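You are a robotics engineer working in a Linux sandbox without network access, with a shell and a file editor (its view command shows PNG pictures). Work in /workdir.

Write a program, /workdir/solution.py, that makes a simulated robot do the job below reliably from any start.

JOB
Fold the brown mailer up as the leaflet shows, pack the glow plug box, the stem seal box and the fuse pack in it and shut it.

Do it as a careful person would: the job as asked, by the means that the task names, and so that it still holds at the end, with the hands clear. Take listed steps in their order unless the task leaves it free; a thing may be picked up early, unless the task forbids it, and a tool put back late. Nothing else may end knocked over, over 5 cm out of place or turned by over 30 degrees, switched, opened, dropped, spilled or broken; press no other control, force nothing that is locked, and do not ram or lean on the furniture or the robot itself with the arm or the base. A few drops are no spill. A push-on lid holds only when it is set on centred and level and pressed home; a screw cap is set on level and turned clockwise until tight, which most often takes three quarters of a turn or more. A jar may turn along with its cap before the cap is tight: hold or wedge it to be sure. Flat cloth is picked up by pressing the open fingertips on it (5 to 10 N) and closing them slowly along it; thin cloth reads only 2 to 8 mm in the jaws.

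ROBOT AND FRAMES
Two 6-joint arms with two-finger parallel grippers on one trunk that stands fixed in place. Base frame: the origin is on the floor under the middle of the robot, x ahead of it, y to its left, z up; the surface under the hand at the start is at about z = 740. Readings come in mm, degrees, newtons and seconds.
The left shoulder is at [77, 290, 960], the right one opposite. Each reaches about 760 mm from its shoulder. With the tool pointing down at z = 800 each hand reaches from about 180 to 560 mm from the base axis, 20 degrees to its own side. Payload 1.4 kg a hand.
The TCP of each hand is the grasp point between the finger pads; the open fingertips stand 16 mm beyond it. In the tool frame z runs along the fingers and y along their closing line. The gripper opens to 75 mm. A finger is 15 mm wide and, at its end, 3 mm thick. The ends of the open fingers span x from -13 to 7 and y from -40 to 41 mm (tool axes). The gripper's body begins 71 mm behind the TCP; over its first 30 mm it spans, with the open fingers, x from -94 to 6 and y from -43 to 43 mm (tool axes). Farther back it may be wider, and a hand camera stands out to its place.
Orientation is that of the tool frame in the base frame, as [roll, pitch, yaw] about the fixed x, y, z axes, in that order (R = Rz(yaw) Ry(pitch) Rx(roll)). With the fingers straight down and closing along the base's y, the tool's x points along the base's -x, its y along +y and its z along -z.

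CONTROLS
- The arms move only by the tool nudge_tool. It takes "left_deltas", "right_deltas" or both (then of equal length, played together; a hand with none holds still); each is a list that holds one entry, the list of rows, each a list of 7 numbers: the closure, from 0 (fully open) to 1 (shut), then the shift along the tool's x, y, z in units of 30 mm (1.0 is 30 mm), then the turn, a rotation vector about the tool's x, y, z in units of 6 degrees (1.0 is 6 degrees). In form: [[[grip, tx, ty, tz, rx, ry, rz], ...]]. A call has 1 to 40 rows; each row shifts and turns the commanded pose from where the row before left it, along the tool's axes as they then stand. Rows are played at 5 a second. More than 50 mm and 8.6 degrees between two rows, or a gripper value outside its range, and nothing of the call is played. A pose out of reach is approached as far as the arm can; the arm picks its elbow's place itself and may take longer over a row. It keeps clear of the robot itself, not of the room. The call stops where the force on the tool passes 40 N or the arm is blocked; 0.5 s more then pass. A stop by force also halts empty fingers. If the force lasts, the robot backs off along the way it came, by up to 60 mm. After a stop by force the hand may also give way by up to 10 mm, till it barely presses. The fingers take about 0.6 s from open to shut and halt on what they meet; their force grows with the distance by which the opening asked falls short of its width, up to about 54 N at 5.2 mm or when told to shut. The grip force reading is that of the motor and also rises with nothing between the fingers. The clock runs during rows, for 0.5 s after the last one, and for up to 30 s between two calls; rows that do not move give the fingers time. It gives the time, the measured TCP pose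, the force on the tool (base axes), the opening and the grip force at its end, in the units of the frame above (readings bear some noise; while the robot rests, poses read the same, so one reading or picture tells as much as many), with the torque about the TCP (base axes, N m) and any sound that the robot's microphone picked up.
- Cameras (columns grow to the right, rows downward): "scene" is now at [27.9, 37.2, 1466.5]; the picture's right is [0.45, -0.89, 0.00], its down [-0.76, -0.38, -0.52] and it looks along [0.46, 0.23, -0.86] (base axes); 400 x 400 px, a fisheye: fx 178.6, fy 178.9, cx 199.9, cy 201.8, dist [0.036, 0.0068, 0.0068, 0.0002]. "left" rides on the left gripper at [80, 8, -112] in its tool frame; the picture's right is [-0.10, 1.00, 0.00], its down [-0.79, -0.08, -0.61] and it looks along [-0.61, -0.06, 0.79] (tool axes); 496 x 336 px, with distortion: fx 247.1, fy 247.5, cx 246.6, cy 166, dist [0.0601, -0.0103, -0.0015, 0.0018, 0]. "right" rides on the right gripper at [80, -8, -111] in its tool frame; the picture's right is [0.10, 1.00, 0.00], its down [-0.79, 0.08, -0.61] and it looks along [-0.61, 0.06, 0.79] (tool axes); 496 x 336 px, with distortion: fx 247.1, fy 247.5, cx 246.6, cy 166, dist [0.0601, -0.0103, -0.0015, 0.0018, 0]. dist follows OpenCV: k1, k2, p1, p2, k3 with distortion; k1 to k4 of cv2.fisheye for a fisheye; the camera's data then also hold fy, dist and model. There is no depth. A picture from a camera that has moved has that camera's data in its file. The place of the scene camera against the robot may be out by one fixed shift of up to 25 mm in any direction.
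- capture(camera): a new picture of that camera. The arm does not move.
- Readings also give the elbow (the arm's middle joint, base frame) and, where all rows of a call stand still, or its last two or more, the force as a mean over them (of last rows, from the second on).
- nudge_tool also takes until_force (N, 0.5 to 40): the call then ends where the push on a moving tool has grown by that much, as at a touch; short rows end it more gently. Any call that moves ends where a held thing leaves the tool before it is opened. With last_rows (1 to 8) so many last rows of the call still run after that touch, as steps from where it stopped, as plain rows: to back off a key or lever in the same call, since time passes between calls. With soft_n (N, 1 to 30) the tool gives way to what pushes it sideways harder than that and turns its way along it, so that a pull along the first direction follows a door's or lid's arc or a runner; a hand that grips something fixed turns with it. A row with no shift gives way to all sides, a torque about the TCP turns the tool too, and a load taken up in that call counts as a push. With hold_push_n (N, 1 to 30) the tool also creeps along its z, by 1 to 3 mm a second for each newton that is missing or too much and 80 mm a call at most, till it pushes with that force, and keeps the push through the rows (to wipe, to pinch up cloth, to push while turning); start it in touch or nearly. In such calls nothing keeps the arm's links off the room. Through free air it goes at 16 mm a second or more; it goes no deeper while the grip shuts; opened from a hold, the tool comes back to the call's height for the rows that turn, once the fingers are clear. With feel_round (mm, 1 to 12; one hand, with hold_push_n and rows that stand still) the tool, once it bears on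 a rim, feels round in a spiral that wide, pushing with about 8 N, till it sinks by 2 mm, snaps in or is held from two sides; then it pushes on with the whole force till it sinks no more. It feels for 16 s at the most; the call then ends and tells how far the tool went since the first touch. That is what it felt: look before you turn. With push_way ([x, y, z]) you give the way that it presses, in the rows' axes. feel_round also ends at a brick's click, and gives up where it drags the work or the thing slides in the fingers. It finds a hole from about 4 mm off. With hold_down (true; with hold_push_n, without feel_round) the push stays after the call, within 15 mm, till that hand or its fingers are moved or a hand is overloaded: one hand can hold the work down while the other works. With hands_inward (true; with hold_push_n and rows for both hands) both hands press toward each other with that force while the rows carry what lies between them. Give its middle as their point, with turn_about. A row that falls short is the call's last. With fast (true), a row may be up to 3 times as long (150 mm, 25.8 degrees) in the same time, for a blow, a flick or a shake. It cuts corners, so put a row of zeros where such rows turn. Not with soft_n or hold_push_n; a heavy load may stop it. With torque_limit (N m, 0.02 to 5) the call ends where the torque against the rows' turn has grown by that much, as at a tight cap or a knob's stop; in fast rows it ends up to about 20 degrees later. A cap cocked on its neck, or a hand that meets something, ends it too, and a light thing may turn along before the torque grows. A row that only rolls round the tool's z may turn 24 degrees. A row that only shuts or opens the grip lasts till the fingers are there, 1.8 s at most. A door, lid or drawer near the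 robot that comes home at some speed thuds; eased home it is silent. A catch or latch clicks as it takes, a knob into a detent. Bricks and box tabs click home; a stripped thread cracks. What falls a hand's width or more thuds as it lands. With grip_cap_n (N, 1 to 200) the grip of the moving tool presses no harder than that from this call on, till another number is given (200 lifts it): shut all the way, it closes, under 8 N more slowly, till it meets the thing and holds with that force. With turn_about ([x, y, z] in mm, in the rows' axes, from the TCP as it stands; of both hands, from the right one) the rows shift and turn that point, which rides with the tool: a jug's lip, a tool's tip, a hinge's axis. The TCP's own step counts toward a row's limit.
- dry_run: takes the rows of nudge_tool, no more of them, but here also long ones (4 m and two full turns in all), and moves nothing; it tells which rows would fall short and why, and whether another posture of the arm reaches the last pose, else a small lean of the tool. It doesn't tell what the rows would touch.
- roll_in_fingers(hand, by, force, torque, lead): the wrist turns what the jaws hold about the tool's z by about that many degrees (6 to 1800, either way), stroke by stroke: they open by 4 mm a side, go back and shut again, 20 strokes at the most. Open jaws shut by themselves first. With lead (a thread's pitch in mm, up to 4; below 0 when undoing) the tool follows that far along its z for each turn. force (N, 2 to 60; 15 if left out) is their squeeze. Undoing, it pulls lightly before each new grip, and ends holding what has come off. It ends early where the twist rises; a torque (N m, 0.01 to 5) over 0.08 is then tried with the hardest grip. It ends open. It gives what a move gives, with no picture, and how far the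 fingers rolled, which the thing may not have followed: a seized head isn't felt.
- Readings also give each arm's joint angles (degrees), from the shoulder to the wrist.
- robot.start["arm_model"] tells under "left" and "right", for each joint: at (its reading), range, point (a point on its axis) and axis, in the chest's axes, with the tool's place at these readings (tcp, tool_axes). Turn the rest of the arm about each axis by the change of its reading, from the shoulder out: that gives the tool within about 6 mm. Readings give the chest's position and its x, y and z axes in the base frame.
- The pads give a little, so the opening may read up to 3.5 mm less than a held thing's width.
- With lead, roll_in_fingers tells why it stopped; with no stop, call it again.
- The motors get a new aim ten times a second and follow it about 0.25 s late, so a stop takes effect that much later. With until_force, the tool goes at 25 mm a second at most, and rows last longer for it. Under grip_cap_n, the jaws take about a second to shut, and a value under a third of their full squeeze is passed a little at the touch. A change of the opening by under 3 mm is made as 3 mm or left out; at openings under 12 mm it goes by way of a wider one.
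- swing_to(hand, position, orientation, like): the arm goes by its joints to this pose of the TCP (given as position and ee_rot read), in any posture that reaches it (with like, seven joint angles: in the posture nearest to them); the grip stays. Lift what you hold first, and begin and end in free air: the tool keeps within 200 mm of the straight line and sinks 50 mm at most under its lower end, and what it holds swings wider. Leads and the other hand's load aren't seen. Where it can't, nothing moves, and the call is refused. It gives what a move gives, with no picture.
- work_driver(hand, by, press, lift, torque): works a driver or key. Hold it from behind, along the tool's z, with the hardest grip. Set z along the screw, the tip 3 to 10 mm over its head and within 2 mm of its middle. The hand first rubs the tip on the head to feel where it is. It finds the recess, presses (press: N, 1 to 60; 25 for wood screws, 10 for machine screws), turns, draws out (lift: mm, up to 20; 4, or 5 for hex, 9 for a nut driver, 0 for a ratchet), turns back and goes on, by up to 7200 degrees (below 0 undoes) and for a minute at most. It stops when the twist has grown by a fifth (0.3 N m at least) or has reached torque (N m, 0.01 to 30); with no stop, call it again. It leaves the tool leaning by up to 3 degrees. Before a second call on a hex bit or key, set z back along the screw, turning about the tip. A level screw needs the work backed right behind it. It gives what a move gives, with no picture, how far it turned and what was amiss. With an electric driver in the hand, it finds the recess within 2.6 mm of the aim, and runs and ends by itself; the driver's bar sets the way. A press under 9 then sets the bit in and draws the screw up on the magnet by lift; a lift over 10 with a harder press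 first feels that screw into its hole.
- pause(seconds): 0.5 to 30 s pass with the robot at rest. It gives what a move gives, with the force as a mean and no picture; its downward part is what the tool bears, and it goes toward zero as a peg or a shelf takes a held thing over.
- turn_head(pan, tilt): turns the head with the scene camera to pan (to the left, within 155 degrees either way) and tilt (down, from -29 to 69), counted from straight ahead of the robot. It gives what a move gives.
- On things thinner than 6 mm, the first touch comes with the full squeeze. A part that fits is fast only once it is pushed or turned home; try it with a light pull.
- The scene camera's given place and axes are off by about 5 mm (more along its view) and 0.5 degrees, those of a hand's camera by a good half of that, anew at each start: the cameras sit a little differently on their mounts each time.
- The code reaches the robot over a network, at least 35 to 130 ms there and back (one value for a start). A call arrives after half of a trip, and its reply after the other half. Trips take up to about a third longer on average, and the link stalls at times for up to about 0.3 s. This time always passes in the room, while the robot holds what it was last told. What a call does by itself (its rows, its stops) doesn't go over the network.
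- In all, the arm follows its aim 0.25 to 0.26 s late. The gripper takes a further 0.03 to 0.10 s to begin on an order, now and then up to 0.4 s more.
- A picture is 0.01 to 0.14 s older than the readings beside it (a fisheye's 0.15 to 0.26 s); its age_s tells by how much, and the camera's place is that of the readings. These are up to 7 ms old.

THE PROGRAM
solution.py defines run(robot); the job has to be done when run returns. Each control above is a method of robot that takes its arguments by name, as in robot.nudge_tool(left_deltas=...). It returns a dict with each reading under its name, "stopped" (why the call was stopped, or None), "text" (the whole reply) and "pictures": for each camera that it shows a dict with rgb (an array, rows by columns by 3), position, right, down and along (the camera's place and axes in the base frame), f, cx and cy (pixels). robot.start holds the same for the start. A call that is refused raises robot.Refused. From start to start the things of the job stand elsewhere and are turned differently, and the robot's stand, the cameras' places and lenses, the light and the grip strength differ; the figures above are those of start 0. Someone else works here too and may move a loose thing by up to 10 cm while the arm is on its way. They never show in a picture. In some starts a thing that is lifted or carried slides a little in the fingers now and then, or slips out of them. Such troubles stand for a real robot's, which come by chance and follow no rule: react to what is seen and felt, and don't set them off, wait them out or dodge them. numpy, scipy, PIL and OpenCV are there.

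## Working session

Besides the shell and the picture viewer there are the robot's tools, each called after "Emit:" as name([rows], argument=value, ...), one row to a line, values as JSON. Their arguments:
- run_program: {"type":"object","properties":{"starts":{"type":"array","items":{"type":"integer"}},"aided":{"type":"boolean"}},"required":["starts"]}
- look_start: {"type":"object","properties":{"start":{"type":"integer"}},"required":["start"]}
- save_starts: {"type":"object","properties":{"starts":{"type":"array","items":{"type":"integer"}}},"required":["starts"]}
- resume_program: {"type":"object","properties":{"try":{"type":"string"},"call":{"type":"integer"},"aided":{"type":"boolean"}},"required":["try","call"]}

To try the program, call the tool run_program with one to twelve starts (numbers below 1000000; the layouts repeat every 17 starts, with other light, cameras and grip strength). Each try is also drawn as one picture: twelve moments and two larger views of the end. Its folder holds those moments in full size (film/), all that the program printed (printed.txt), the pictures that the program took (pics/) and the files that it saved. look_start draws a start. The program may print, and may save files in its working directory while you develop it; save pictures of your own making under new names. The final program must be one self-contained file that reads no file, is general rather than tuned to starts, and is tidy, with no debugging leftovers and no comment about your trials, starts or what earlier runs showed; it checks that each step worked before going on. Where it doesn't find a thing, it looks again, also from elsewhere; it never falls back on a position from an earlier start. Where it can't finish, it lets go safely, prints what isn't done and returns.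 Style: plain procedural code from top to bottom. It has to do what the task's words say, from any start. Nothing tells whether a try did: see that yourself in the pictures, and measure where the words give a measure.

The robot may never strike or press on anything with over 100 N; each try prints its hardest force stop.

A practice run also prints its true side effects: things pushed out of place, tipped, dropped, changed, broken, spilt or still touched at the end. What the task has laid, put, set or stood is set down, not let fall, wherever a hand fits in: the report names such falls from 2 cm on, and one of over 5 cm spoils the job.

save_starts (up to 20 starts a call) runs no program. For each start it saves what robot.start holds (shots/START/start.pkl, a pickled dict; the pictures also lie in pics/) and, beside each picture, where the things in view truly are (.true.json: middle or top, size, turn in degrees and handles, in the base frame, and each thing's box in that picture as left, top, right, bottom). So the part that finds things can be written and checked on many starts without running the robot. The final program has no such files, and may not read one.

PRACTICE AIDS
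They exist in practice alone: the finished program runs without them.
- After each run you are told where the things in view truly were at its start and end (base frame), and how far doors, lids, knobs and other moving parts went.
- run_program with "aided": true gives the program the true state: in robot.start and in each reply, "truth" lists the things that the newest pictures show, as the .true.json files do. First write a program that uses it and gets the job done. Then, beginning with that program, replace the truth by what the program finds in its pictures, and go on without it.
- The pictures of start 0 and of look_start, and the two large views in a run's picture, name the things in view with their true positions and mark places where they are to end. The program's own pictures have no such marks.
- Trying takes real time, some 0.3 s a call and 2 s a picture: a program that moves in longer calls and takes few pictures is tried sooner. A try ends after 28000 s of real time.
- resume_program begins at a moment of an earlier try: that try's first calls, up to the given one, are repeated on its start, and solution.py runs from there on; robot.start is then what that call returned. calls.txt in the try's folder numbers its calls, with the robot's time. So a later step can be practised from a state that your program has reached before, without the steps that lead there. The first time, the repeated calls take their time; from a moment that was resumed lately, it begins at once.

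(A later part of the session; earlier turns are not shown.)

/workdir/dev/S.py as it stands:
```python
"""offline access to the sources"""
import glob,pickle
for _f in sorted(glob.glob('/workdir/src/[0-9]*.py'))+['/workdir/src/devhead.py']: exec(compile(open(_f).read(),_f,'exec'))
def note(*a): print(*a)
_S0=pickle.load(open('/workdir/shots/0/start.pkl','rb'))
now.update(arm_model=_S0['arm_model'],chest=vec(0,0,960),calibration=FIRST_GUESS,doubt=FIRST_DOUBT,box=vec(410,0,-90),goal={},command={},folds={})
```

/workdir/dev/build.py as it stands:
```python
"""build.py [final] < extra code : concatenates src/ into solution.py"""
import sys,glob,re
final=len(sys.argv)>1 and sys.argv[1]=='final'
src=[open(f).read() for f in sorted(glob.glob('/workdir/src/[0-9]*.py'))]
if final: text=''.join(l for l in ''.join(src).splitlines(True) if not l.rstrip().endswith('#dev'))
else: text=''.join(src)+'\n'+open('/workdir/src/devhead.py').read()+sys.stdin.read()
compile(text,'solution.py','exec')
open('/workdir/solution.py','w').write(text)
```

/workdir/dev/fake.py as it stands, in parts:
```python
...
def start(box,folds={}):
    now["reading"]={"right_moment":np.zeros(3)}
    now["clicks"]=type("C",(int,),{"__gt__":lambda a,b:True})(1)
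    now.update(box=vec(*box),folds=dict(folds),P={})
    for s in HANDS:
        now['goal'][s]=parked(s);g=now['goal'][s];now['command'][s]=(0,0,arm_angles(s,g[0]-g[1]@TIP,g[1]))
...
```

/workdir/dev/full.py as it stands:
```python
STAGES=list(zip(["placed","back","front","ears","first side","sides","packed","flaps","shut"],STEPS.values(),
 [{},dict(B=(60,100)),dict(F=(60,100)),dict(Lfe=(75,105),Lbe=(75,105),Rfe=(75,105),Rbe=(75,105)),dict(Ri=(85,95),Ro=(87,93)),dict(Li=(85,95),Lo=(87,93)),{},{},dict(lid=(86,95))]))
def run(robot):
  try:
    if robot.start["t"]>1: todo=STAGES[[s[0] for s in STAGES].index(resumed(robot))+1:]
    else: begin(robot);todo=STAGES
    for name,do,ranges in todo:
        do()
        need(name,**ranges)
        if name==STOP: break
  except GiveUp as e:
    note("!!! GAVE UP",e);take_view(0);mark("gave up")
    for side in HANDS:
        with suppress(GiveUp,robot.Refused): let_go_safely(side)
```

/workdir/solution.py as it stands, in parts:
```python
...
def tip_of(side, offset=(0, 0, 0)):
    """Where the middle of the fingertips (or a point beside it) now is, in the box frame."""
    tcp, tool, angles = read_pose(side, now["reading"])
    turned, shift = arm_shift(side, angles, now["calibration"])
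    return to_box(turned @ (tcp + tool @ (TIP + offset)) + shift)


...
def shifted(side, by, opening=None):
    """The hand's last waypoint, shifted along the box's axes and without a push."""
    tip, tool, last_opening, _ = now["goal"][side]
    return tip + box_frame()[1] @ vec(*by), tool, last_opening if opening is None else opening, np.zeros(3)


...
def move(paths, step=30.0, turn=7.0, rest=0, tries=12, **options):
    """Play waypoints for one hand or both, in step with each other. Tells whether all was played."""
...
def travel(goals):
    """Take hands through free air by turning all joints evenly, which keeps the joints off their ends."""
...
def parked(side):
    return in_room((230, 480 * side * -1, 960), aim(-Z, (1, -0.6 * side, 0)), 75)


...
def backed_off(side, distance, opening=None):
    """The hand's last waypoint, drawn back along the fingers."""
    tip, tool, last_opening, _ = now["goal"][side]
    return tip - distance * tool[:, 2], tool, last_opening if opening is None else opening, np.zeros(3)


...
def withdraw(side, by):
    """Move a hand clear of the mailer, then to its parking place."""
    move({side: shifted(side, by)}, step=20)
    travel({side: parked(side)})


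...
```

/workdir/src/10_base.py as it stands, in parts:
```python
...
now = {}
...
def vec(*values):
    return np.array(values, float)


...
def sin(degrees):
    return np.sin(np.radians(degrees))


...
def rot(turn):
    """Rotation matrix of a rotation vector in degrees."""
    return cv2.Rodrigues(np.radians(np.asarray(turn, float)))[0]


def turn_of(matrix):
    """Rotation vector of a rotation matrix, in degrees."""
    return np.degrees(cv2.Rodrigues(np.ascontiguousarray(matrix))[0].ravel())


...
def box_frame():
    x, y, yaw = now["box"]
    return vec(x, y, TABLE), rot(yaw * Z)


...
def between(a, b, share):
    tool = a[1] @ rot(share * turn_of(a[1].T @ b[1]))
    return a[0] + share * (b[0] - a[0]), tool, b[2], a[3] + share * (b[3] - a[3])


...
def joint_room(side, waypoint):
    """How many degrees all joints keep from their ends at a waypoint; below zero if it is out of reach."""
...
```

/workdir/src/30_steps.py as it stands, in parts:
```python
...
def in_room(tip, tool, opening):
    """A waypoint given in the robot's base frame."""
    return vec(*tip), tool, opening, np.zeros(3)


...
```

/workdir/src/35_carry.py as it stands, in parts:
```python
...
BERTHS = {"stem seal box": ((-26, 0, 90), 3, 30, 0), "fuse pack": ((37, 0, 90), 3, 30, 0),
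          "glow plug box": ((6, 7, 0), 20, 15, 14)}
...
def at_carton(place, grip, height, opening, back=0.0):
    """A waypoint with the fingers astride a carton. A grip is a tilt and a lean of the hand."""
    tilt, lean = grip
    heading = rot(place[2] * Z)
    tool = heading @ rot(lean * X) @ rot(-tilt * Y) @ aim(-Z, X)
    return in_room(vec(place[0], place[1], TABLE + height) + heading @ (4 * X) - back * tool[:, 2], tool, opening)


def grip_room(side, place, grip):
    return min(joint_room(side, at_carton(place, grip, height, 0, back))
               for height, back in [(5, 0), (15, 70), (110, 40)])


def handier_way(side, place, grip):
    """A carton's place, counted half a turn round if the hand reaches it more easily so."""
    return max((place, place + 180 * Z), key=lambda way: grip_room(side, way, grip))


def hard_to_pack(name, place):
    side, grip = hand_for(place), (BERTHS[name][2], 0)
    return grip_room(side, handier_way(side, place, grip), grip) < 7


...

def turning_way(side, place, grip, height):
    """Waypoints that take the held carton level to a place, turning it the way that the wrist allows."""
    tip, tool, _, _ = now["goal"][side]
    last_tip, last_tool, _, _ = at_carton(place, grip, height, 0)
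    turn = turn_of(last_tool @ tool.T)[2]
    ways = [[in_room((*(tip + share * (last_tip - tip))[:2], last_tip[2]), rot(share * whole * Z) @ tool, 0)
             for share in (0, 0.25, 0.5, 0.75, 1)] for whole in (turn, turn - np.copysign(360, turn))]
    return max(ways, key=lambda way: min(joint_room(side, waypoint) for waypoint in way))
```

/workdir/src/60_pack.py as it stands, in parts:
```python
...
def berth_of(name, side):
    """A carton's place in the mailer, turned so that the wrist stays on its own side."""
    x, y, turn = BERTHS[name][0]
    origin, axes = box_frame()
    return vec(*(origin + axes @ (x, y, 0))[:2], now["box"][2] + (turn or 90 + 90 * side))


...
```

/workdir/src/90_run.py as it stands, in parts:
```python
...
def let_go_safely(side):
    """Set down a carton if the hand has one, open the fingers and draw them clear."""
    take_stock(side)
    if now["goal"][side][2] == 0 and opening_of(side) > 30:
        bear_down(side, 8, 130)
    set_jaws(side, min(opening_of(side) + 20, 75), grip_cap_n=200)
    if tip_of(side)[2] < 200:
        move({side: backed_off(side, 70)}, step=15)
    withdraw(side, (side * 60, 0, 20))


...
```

View /workdir/tmp/f.png

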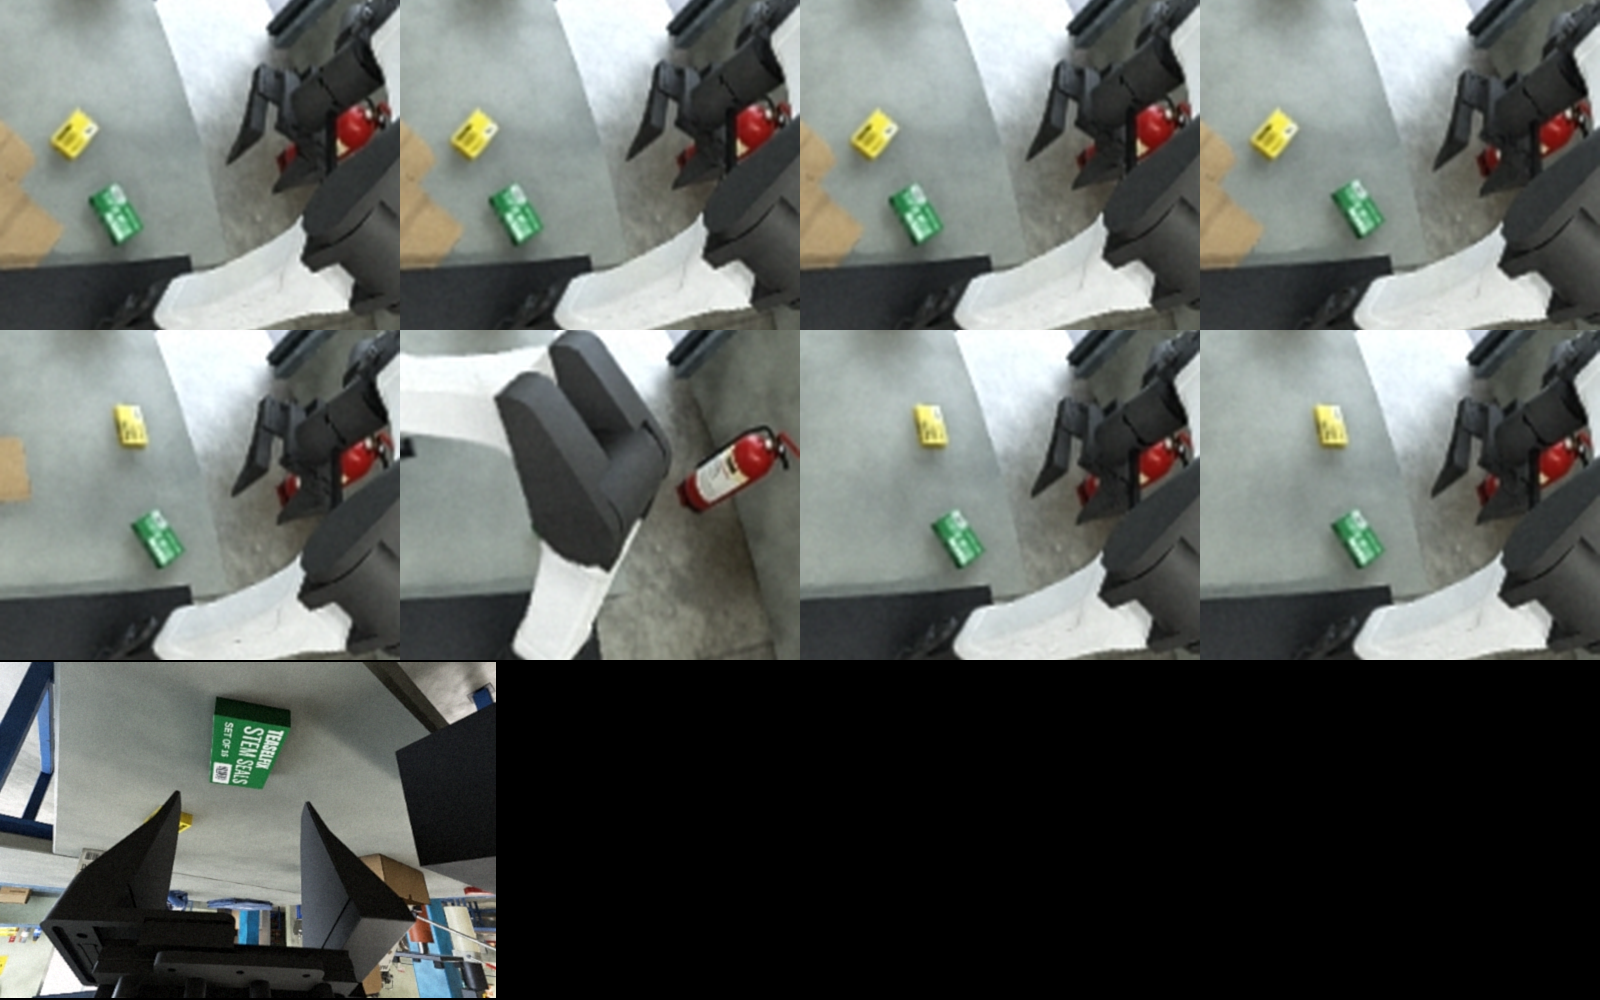

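```bash
cd /workdir && (echo "STOP=None"; cat dev/full.py) | python3 dev/build.py; cd dev; cat > tway.py <<'E'
import fake,S,sys
from fake import *
start((416,12,-93))
name='stem seal box';side=1;grip=(30,0)
for place in [vec(285,-450,30),vec(290,-455,28)]:
  for way in (place,place+180*Z):
    print(way,'grip room',round(grip_room(side,way,grip)))
    now['goal'][side]=at_carton(way,grip,17,0)
    berth=berth_of(name,side);outside=berth+box_frame()[1]@(side*240,-15,0)
    tip,tool,_,_=now['goal'][side];last_tip,last_tool,_,_=at_carton(outside,grip,45,0)
    turn=turn_of(last_tool@tool.T)[2]
    for whole in (turn,turn-np.copysign(360,turn)):
        print('   ',round(whole),[round(joint_room(side,in_room((*(tip+s*(last_tip-tip))[:2],last_tip[2]),rot(s*whole*Z)@tool,0))) for s in np.linspace(0,1,13)])
E
python3 tway.py; grep -h "^park" ../runs/07*/log.txt | awk '{print}' | sed -E 's/\[ +/[/g' | python3 -c "
import sys,re,numpy as np
R=[np.array(re.findall(r'\[([^\]]*)\]',l)[1].split(),float) for l in sys.stdin];R=np.array(R);print(len(R));print(R[np.argsort(R[:,0])][:14])"
```

```text
[ 285. -450.   30.] grip room 33
    -33 [36, 32, 30, -53, 26, 25, 25, 26, 28, 30, 33, 36, 40]
    327 [36, 19, -4, -25, -42, -59, -48, -30, -10, 15, 42, 43, 40]
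[ 285. -450.  210.] grip room -16
    147 [-10, -3, 4, 11, 19, 28, 37, 39, 38, 38, 38, 39, 40]
    -213 [-10, -30, -76, -60, -43, -25, -4, 19, 42, 37, 34, 35, 40]
[ 290. -455.   28.] grip room 34
    -31 [37, 33, 30, -52, 26, 26, 26, 26, 28, 30, 33, 36, 40]
    329 [37, 21, -3, -24, -42, -58, -49, -31, -10, 14, 42, 43, 40]
[ 290. -455.  208.] grip room -17
    149 [-12, -5, 3, 10, 19, 27, 37, 40, 38, 38, 38, 39, 40]
    -211 [-12, -31, -75, -59, -42, -24, -4, 20, 42, 37, 34, 36, 40]
119
[[ 300.  460.   30.]
 [ 340.  460.   30.]
 [ 360. -460.    0.]
 [ 360. -460.    0.]
 [ 360. -460.    0.]
 [ 360. -420.    0.]
 [ 360. -460.    0.]
 [ 380. -420.    0.]
 [ 380. -420.    0.]
 [ 380. -420.    0.]
 [ 380. -420.    0.]
 [ 380. -420.    0.]
 [ 380. -420.    0.]
 [ 380. -420.    0.]]
```

```bash
cd /workdir/dev; cat > tway2.py <<'E'
import fake,S,sys,time
from fake import *
from multiprocessing import Pool
start((420,8,-94))
def ways_of(side,place,grip,height,bulges,shares):
    tip, tool, _, _ = now["goal"][side]
    last_tip, last_tool, _, _ = at_carton(place, grip, height, 0)
    turn = turn_of(last_tool @ tool.T)[2]
    return {(round(whole),b):[in_room((*(tip + s * (last_tip - tip)+b*sin(180*s)*X)[:2], last_tip[2]), rot(s * whole * Z) @ tool, 0) for s in shares] for whole in (turn, turn - np.copysign(360, turn)) for b in bulges}
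def true_room(side,way):
    P=[between(a,b,s) for a,b in zip(way,way[1:]) for s in (0,.25,.5,.75)]
    return round(min(joint_room(side,w) for w in P))
def one(seed):
    r=np.random.default_rng(seed);name=list(BERTHS)[seed%3]
    side=int(r.choice([-1,1])) if r.random()<.3 else (-1 if name=='glow plug box' else 1)
    place=vec(r.uniform(230,660),-side*r.uniform(260,540),r.uniform(0,180))
    if hard_to_pack(name,place): return None
    grip=(BERTHS[name][2],0);way=handier_way(side,place,grip)
    now['goal'][side]=at_carton(way,grip,17,0)
    outside=berth_of(name,side)+box_frame()[1]@(side*240,-15,0)
    old=true_room(side,turning_way(side,outside,grip,45))
    allw={k:true_room(side,w) for k,w in ways_of(side,outside,grip,45,(0,60,-60),np.linspace(0,1,5)).items()}
    return name,side,way.round(),old,allw
if __name__=='__main__':
    R=[r for r in Pool(8).map(one,range(900)) if r]
    print(len(R),'old<0',sum(r[3]<0 for r in R),'best<0',sum(max(r[4].values())<0 for r in R))
    for r in R:
        if r[3]<3: print(r)
E
time python3 tway2.py | cut -c1-220 | head -70
```

```text
671 old<0 17 best<0 6
('fuse pack', 1, array([ 261., -518.,    6.]), -54, {(-10, 0): -54, (-10, 60): 35, (-10, -60): -65, (350, 0): -77, (350, 60): -75, (350, -60): -80})
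('stem seal box', -1, array([258., 534.,  22.]), -52, {(-26, 0): -52, (-26, 60): -46, (-26, -60): -62, (334, 0): -70, (334, 60): -68, (334, -60): -74})
('fuse pack', 1, array([ 308., -511.,  345.]), -47, {(11, 0): -47, (11, 60): -43, (11, -60): -63, (-349, 0): -68, (-349, 60): -66, (-349, -60): -71})
('stem seal box', -1, array([294., 501., 355.]), -46, {(1, 0): -46, (1, 60): 38, (1, -60): -59, (-359, 0): -78, (-359, 60): -76, (-359, -60): -80})
('stem seal box', -1, array([287., 539.,  20.]), -47, {(-24, 0): -47, (-24, 60): 38, (-24, -60): -59, (336, 0): -71, (336, 60): -69, (336, -60): -74})
('fuse pack', 1, array([ 284., -517.,  351.]), -52, {(5, 0): -52, (5, 60): 36, (5, -60): -64, (-355, 0): -71, (-355, 60): -69, (-355, -60): -74})
('stem seal box', 1, array([ 249., -508.,   25.]), -67, {(-29, 0): -57, (-29, 60): 34, (-29, -60): -68, (331, 0): -67, (331, 60): -65, (331, -60): -69})
('stem seal box', 1, array([ 241., -462.,   14.]), -61, {(-18, 0): -61, (-18, 60): -54, (-18, -60): -72, (342, 0): -71, (342, 60): -70, (342, -60): -89})
('stem seal box', 1, array([ 300., -422.,   27.]), -53, {(-31, 0): -53, (-31, 60): 32, (-31, -60): -66, (329, 0): -59, (329, 60): -58, (329, -60): -60})
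('fuse pack', 1, array([ 280., -509.,   26.]), -49, {(-30, 0): -49, (-30, 60): 36, (-30, -60): -62, (330, 0): -71, (330, 60): -68, (330, -60): -74})
('fuse pack', -1, array([251., 435., 328.]), -66, {(28, 0): -57, (28, 60): 29, (28, -60): -67, (-332, 0): -66, (-332, 60): -65, (-332, -60): -67})
('stem seal box', 1, array([ 265., -443.,   27.]), -62, {(-31, 0): -58, (-31, 60): 30, (-31, -60): -69, (329, 0): -62, (329, 60): -61, (329, -60): -63})
('stem seal box', 1, array([ 281., -506.,   23.]), -52, {(-27, 0): -52, (-27, 60): 38, (-27, -60): -66, (333, 0): -77, (333, 60): -76, (333, -60): -79})
('stem seal box', 1, array([ 267., -514.,  357.]), -57, {(-1, 0): -57, (-1, 60): -47, (-1, -60): -68, (359, 0): -69, (359, 60): -67, (359, -60): -71})
('stem seal box', -1, array([230., 512., 324.]), -49, {(32, 0): -49, (32, 60): 18, (32, -60): -60, (-328, 0): -79, (-328, 60): -76, (-328, -60): -82})
('fuse pack', 1, array([ 287., -407.,   30.]), -63, {(-34, 0): -55, (-34, 60): -51, (-34, -60): -66, (326, 0): -63, (326, 60): -62, (326, -60): -65})
('fuse pack', 1, array([ 246., -539.,  334.]), -57, {(22, 0): -57, (22, 60): -49, (22, -60): -67, (-338, 0): -86, (-338, 60): -83, (-338, -60): -90})
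real	2m29.779s
user	4m54.496s
sys	0m0.168s
```

```bash
cd /workdir && python3 - <<'E'
p='src/35_carry.py';s=open(p).read()
old=s[s.index("def turning_way"):]
new='''def turning_way(side, place, grip, height):
    """Waypoints that take the held carton level to a place, well ahead of the trunk and turned as the wrist allows."""
    tip, tool, _, _ = now["goal"][side]
    last_tip, last_tool, _, _ = at_carton(place, grip, height, 0)
    turn = turn_of(last_tool @ tool.T)[2]

    def station(share, whole, least_x):
        x, y, _ = tip + share * (last_tip - tip)
        return in_room((max(x, least_x), y, last_tip[2]), rot(share * whole * Z) @ tool, 0)

    stops = [(0, 0), *((share, 370) for share in np.linspace(0, 1, 5)), (1, 0)]
    ways = [[station(share, whole, least_x) for share, least_x in stops]
            for whole in (turn, turn - np.copysign(360, turn))]
    return max(ways, key=lambda way: min(joint_room(side, waypoint) for waypoint in way))
'''
s=s.replace(old,new);open(p,'w').write(s)
E
(echo "STOP=None"; cat dev/full.py) | python3 dev/build.py; cd dev; cat > tway3.py <<'E'
import fake,S,sys,time
from fake import *
from multiprocessing import Pool
start((420,8,-94))
def old_way(side, place, grip, height):
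    tip, tool, _, _ = now["goal"][side]
    last_tip, last_tool, _, _ = at_carton(place, grip, height, 0)
    turn = turn_of(last_tool @ tool.T)[2]
    ways = [[in_room((*(tip + share * (last_tip - tip))[:2], last_tip[2]), rot(share * whole * Z) @ tool, 0)
             for share in (0, 0.25, 0.5, 0.75, 1)] for whole in (turn, turn - np.copysign(360, turn))]
    return max(ways, key=lambda way: min(joint_room(side, waypoint) for waypoint in way))
def true_room(side,way):
    P=[between(a,b,s) for a,b in zip(way,way[1:]) for s in (0,.33,.67)]
    return round(min(joint_room(side,w) for w in P))
def one(seed):
    r=np.random.default_rng(seed);name=list(BERTHS)[seed%3]
    side=int(r.choice([-1,1])) if r.random()<.3 else (-1 if name=='glow plug box' else 1)
    if seed%2:
        place=vec(r.uniform(220,390),-side*r.uniform(260,540),r.uniform(0,180))
        if hard_to_pack(name,place): return None
        grip=(BERTHS[name][2],0);to=berth_of(name,side)+box_frame()[1]@(side*240,-15,0)
    else:
        place=vec(r.uniform(220,620),-side*r.uniform(30,540),r.uniform(0,180))
        rooms = {(tilt, lean): grip_room(side, handier_way(side, place, (tilt, lean)), (tilt, lean)) for tilt in (-12, 0, 15, 30, 45, 55) for lean in (0, -11, 11)}
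        grips = sorted((grip for grip in rooms if rooms[grip] > 3),key=lambda grip: abs(grip[1]) / 2 + abs(grip[0] - 25) / 15 - min(rooms[grip], 16))
        if not grips: return None
        grip=grips[0];to=vec(r.uniform(290,520),-side*r.uniform(320,470),r.choice([0,0,-30,30,-60,60,90]))
        if grip_room(side,to,grip)<10: return None
    way=handier_way(side,place,grip)
    now['goal'][side]=at_carton(way,grip,17,0)
    return seed%2,name,side,way.round(),grip,to.round(),true_room(side,old_way(side,to,grip,45)),true_room(side,turning_way(side,to,grip,45))
if __name__=='__main__':
    R=[r for r in Pool(4).map(one,range(900)) if r]
    for k in (0,1): print(k,sum(r[0]==k for r in R),'old<0',sum(r[-2]<0 for r in R if r[0]==k),'new<0',sum(r[-1]<0 for r in R if r[0]==k))
    for r in R:
        if r[-1]<3: print(r)
E
time python3 tway3.py | cut -c1-220 | head -50
```

```text
0 371 old<0 5 new<0 0
1 345 old<0 20 new<0 1
(1, 'stem seal box', 1, array([ 312., -291.,  334.]), (30, 0), array([ 390., -204.,   -4.]), -59, -59)
real	4m19.730s
user	8m31.605s
sys	0m0.139s
```

```bash
cd /workdir && ls runs/077_start663004/pics | tail -44 | grep png | tr '\n' ' '; cat dev/ends.py; python3 dev/ends.py 077
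```

```text
492_left.png 525_scene.png 526_scene.png 527_scene.png 530_right.png 567_right.png 570_scene.png 571_scene.png 574_right.png 612_right.png 616_scene.png 617_scene.png 620_left.png 658_left.png 662_scene.png 663_scene.png 665_left.png 667_right.png 726_scene.png 728_left.png 730_right.png 765_right.png """ends.py NNN : last picture that the program took in each try (right hand, over the mailer) + last film frame"""
import sys,glob
from PIL import Image,ImageDraw
D=sorted(glob.glob(f'/workdir/runs/{sys.argv[1]}_start*'));W,H=400,271;cols=4
M=Image.new('RGB',(W*cols,H*((len(D)+cols-1)//cols)))
for i,d in enumerate(D):
    p=sorted(glob.glob(d+'/pics/*.png'),key=lambda f:int(f.split('/')[-1].split('_')[0]))[-1]
    im=Image.open(p).convert('RGB').resize((W,H));ImageDraw.Draw(im).text((4,4),d.split('start')[-1]+' '+p.split('/')[-1],fill=(255,255,0))
    M.paste(im,(i%cols*W,i//cols*H))
M.save('/workdir/tmp/ends.png')
M=Image.new('RGB',(320*4,320*((len(D)+3)//4)))
for i,d in enumerate(D):
    im=Image.open(sorted(glob.glob(d+'/film/*.png'))[-1]).convert('RGB');w,h=im.size
    im=im.crop((w//2-w//5,h//2-h//5,w//2+w//5,h//2+h//5)).resize((320,320),Image.LANCZOS);ImageDraw.Draw(im).text((4,4),d.split('start')[-1],fill=(255,255,0))
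    M.paste(im,(i%4*320,i//4*320))
M.save('/workdir/tmp/ends2.png')
```

```bash
cd /workdir && python3 - <<'E'
from PIL import Image
W=Image.new('RGB',(1488,672))
for i,f in enumerate(['567_right','612_right','658_left','667_right','728_left','765_right']):
    W.paste(Image.open(f'runs/077_start663004/pics/{f}.png'),(i%3*496,i//3*336))
W.save('tmp/f.png')
E
```

```text
(no output)
```

View /workdir/tmp/f.png

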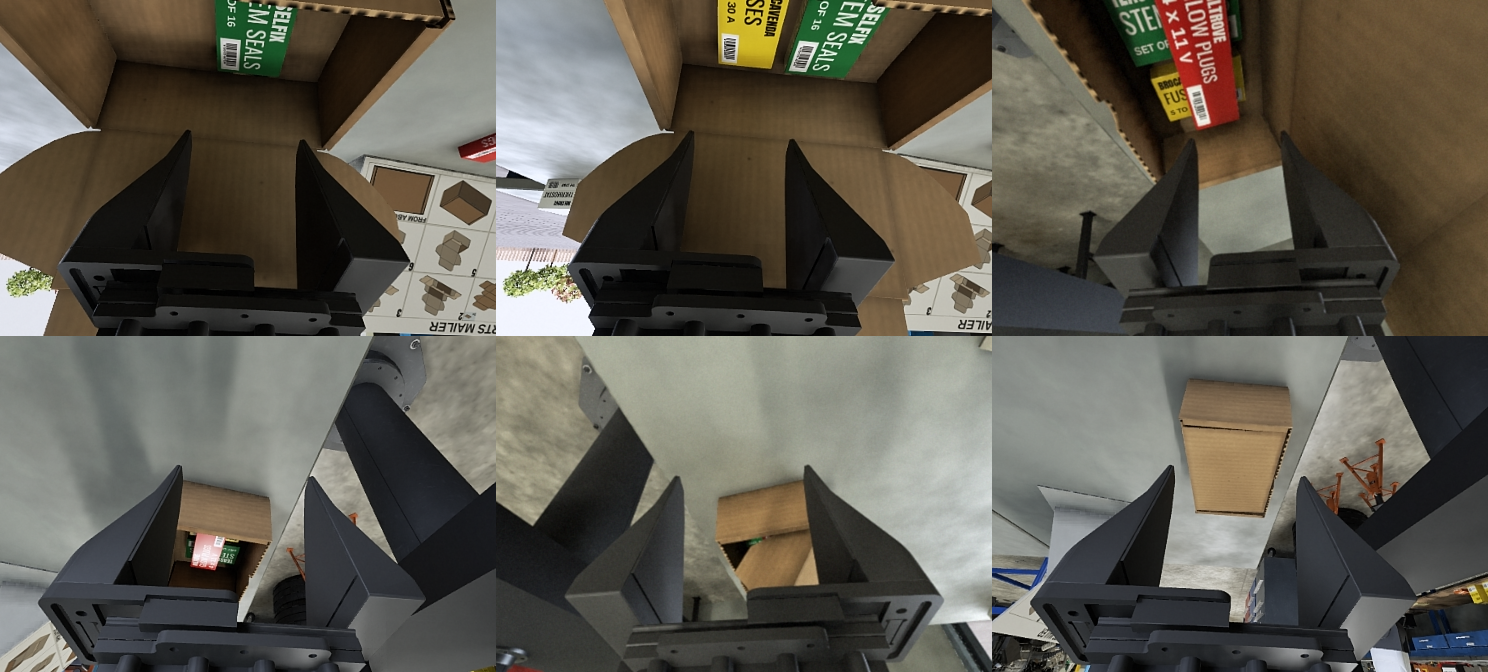

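View /workdir/tmp/ends2.png

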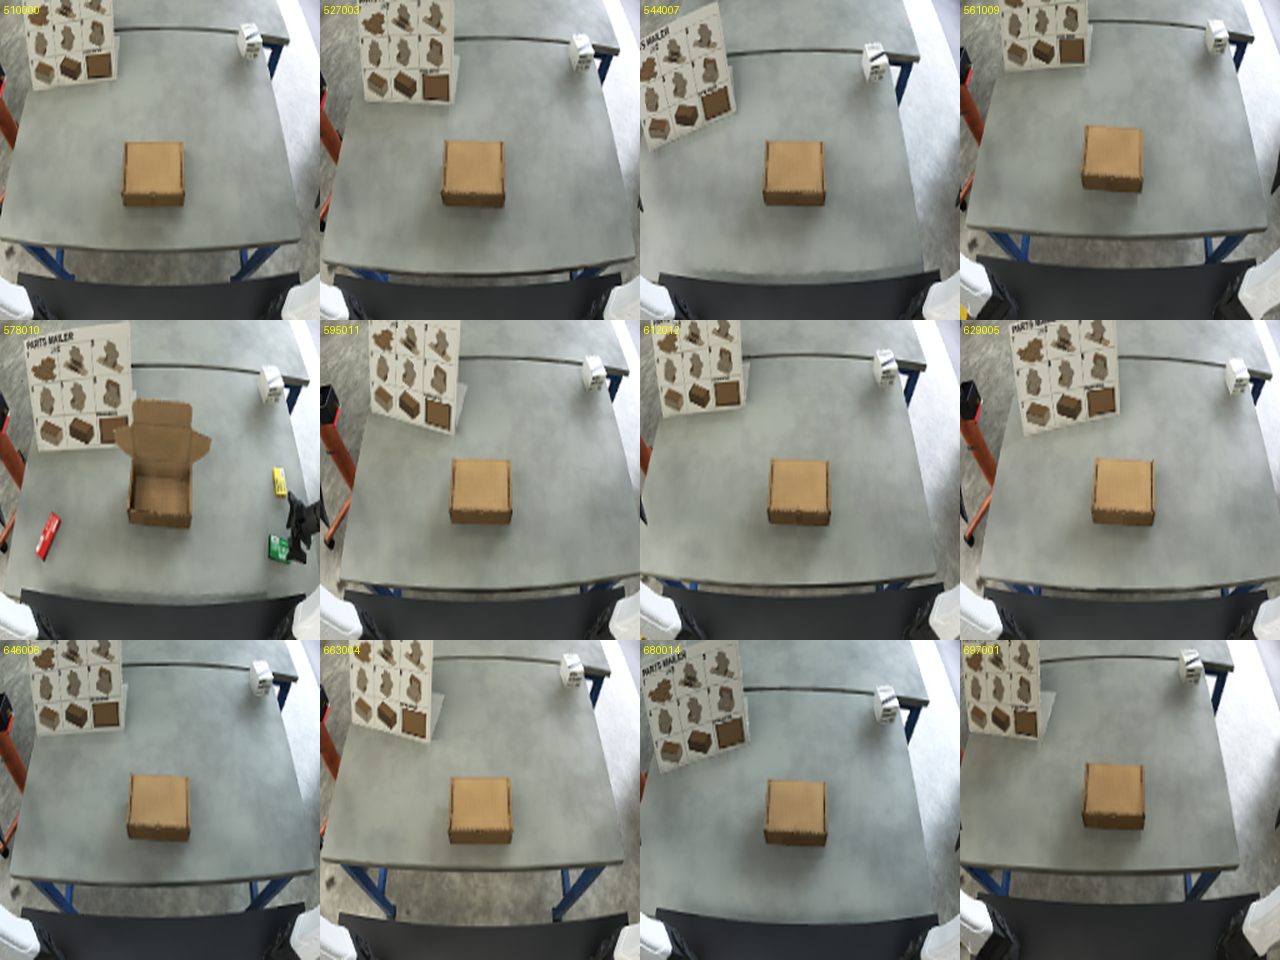

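```bash
cd /workdir && python3 - <<'E'
p='src/90_run.py';s=open(p).read()
old='''    if tip_of(side)[2] < 200:
        move({side: backed_off(side, 70)}, step=15)
    withdraw(side, (side * 60, 0, 20))
'''
new='''    with suppress(GiveUp):
        if tip_of(side)[2] < 200:
            move({side: backed_off(side, 70)}, step=15)
        move({side: shifted(side, (side * 60, 0, 20))}, step=20)
    travel({side: parked(side)})
'''
assert old in s
open(p,'w').write(s.replace(old,new))
E
python3 dev/build.py final && python3 dev/lint.py | grep -v shadows; diff solution.py bak/final_077.py; cp solution.py bak/final_078.py; cp -r src bak/src_078; python3 -c "
print([s%17 for s in [714010,731002,748008,765013,782015,799016,816003,833012,850009,867007,884000]])"
```

```text
unused top {'_'}
lines 1830 long []
947c947
<     """Waypoints that take the held carton level to a place, well ahead of the trunk and turned as the wrist allows."""
---
>     """Waypoints that take the held carton level to a place, turning it the way that the wrist allows."""
951,958c951,952
< 
<     def station(share, whole, least_x):
<         x, y, _ = tip + share * (last_tip - tip)
<         return in_room((max(x, least_x), y, last_tip[2]), rot(share * whole * Z) @ tool, 0)
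< 
<     stops = [(0, 0), *((share, 370) for share in np.linspace(0, 1, 5)), (1, 0)]
<     ways = [[station(share, whole, least_x) for share, least_x in stops]
<             for whole in (turn, turn - np.copysign(360, turn))]
---
>     ways = [[in_room((*(tip + share * (last_tip - tip))[:2], last_tip[2]), rot(share * whole * Z) @ tool, 0)
>              for share in (0, 0.25, 0.5, 0.75, 1)] for whole in (turn, turn - np.copysign(360, turn))]
1811,1815c1805,1807
<     with suppress(GiveUp):
<         if tip_of(side)[2] < 200:
<             move({side: backed_off(side, 70)}, step=15)
<         move({side: shifted(side, (side * 60, 0, 20))}, step=20)
<     travel({side: parked(side)})
---
>     if tip_of(side)[2] < 200:
>         move({side: backed_off(side, 70)}, step=15)
>     withdraw(side, (side * 60, 0, 20))
[10, 2, 8, 13, 15, 16, 3, 12, 9, 7, 0]
```

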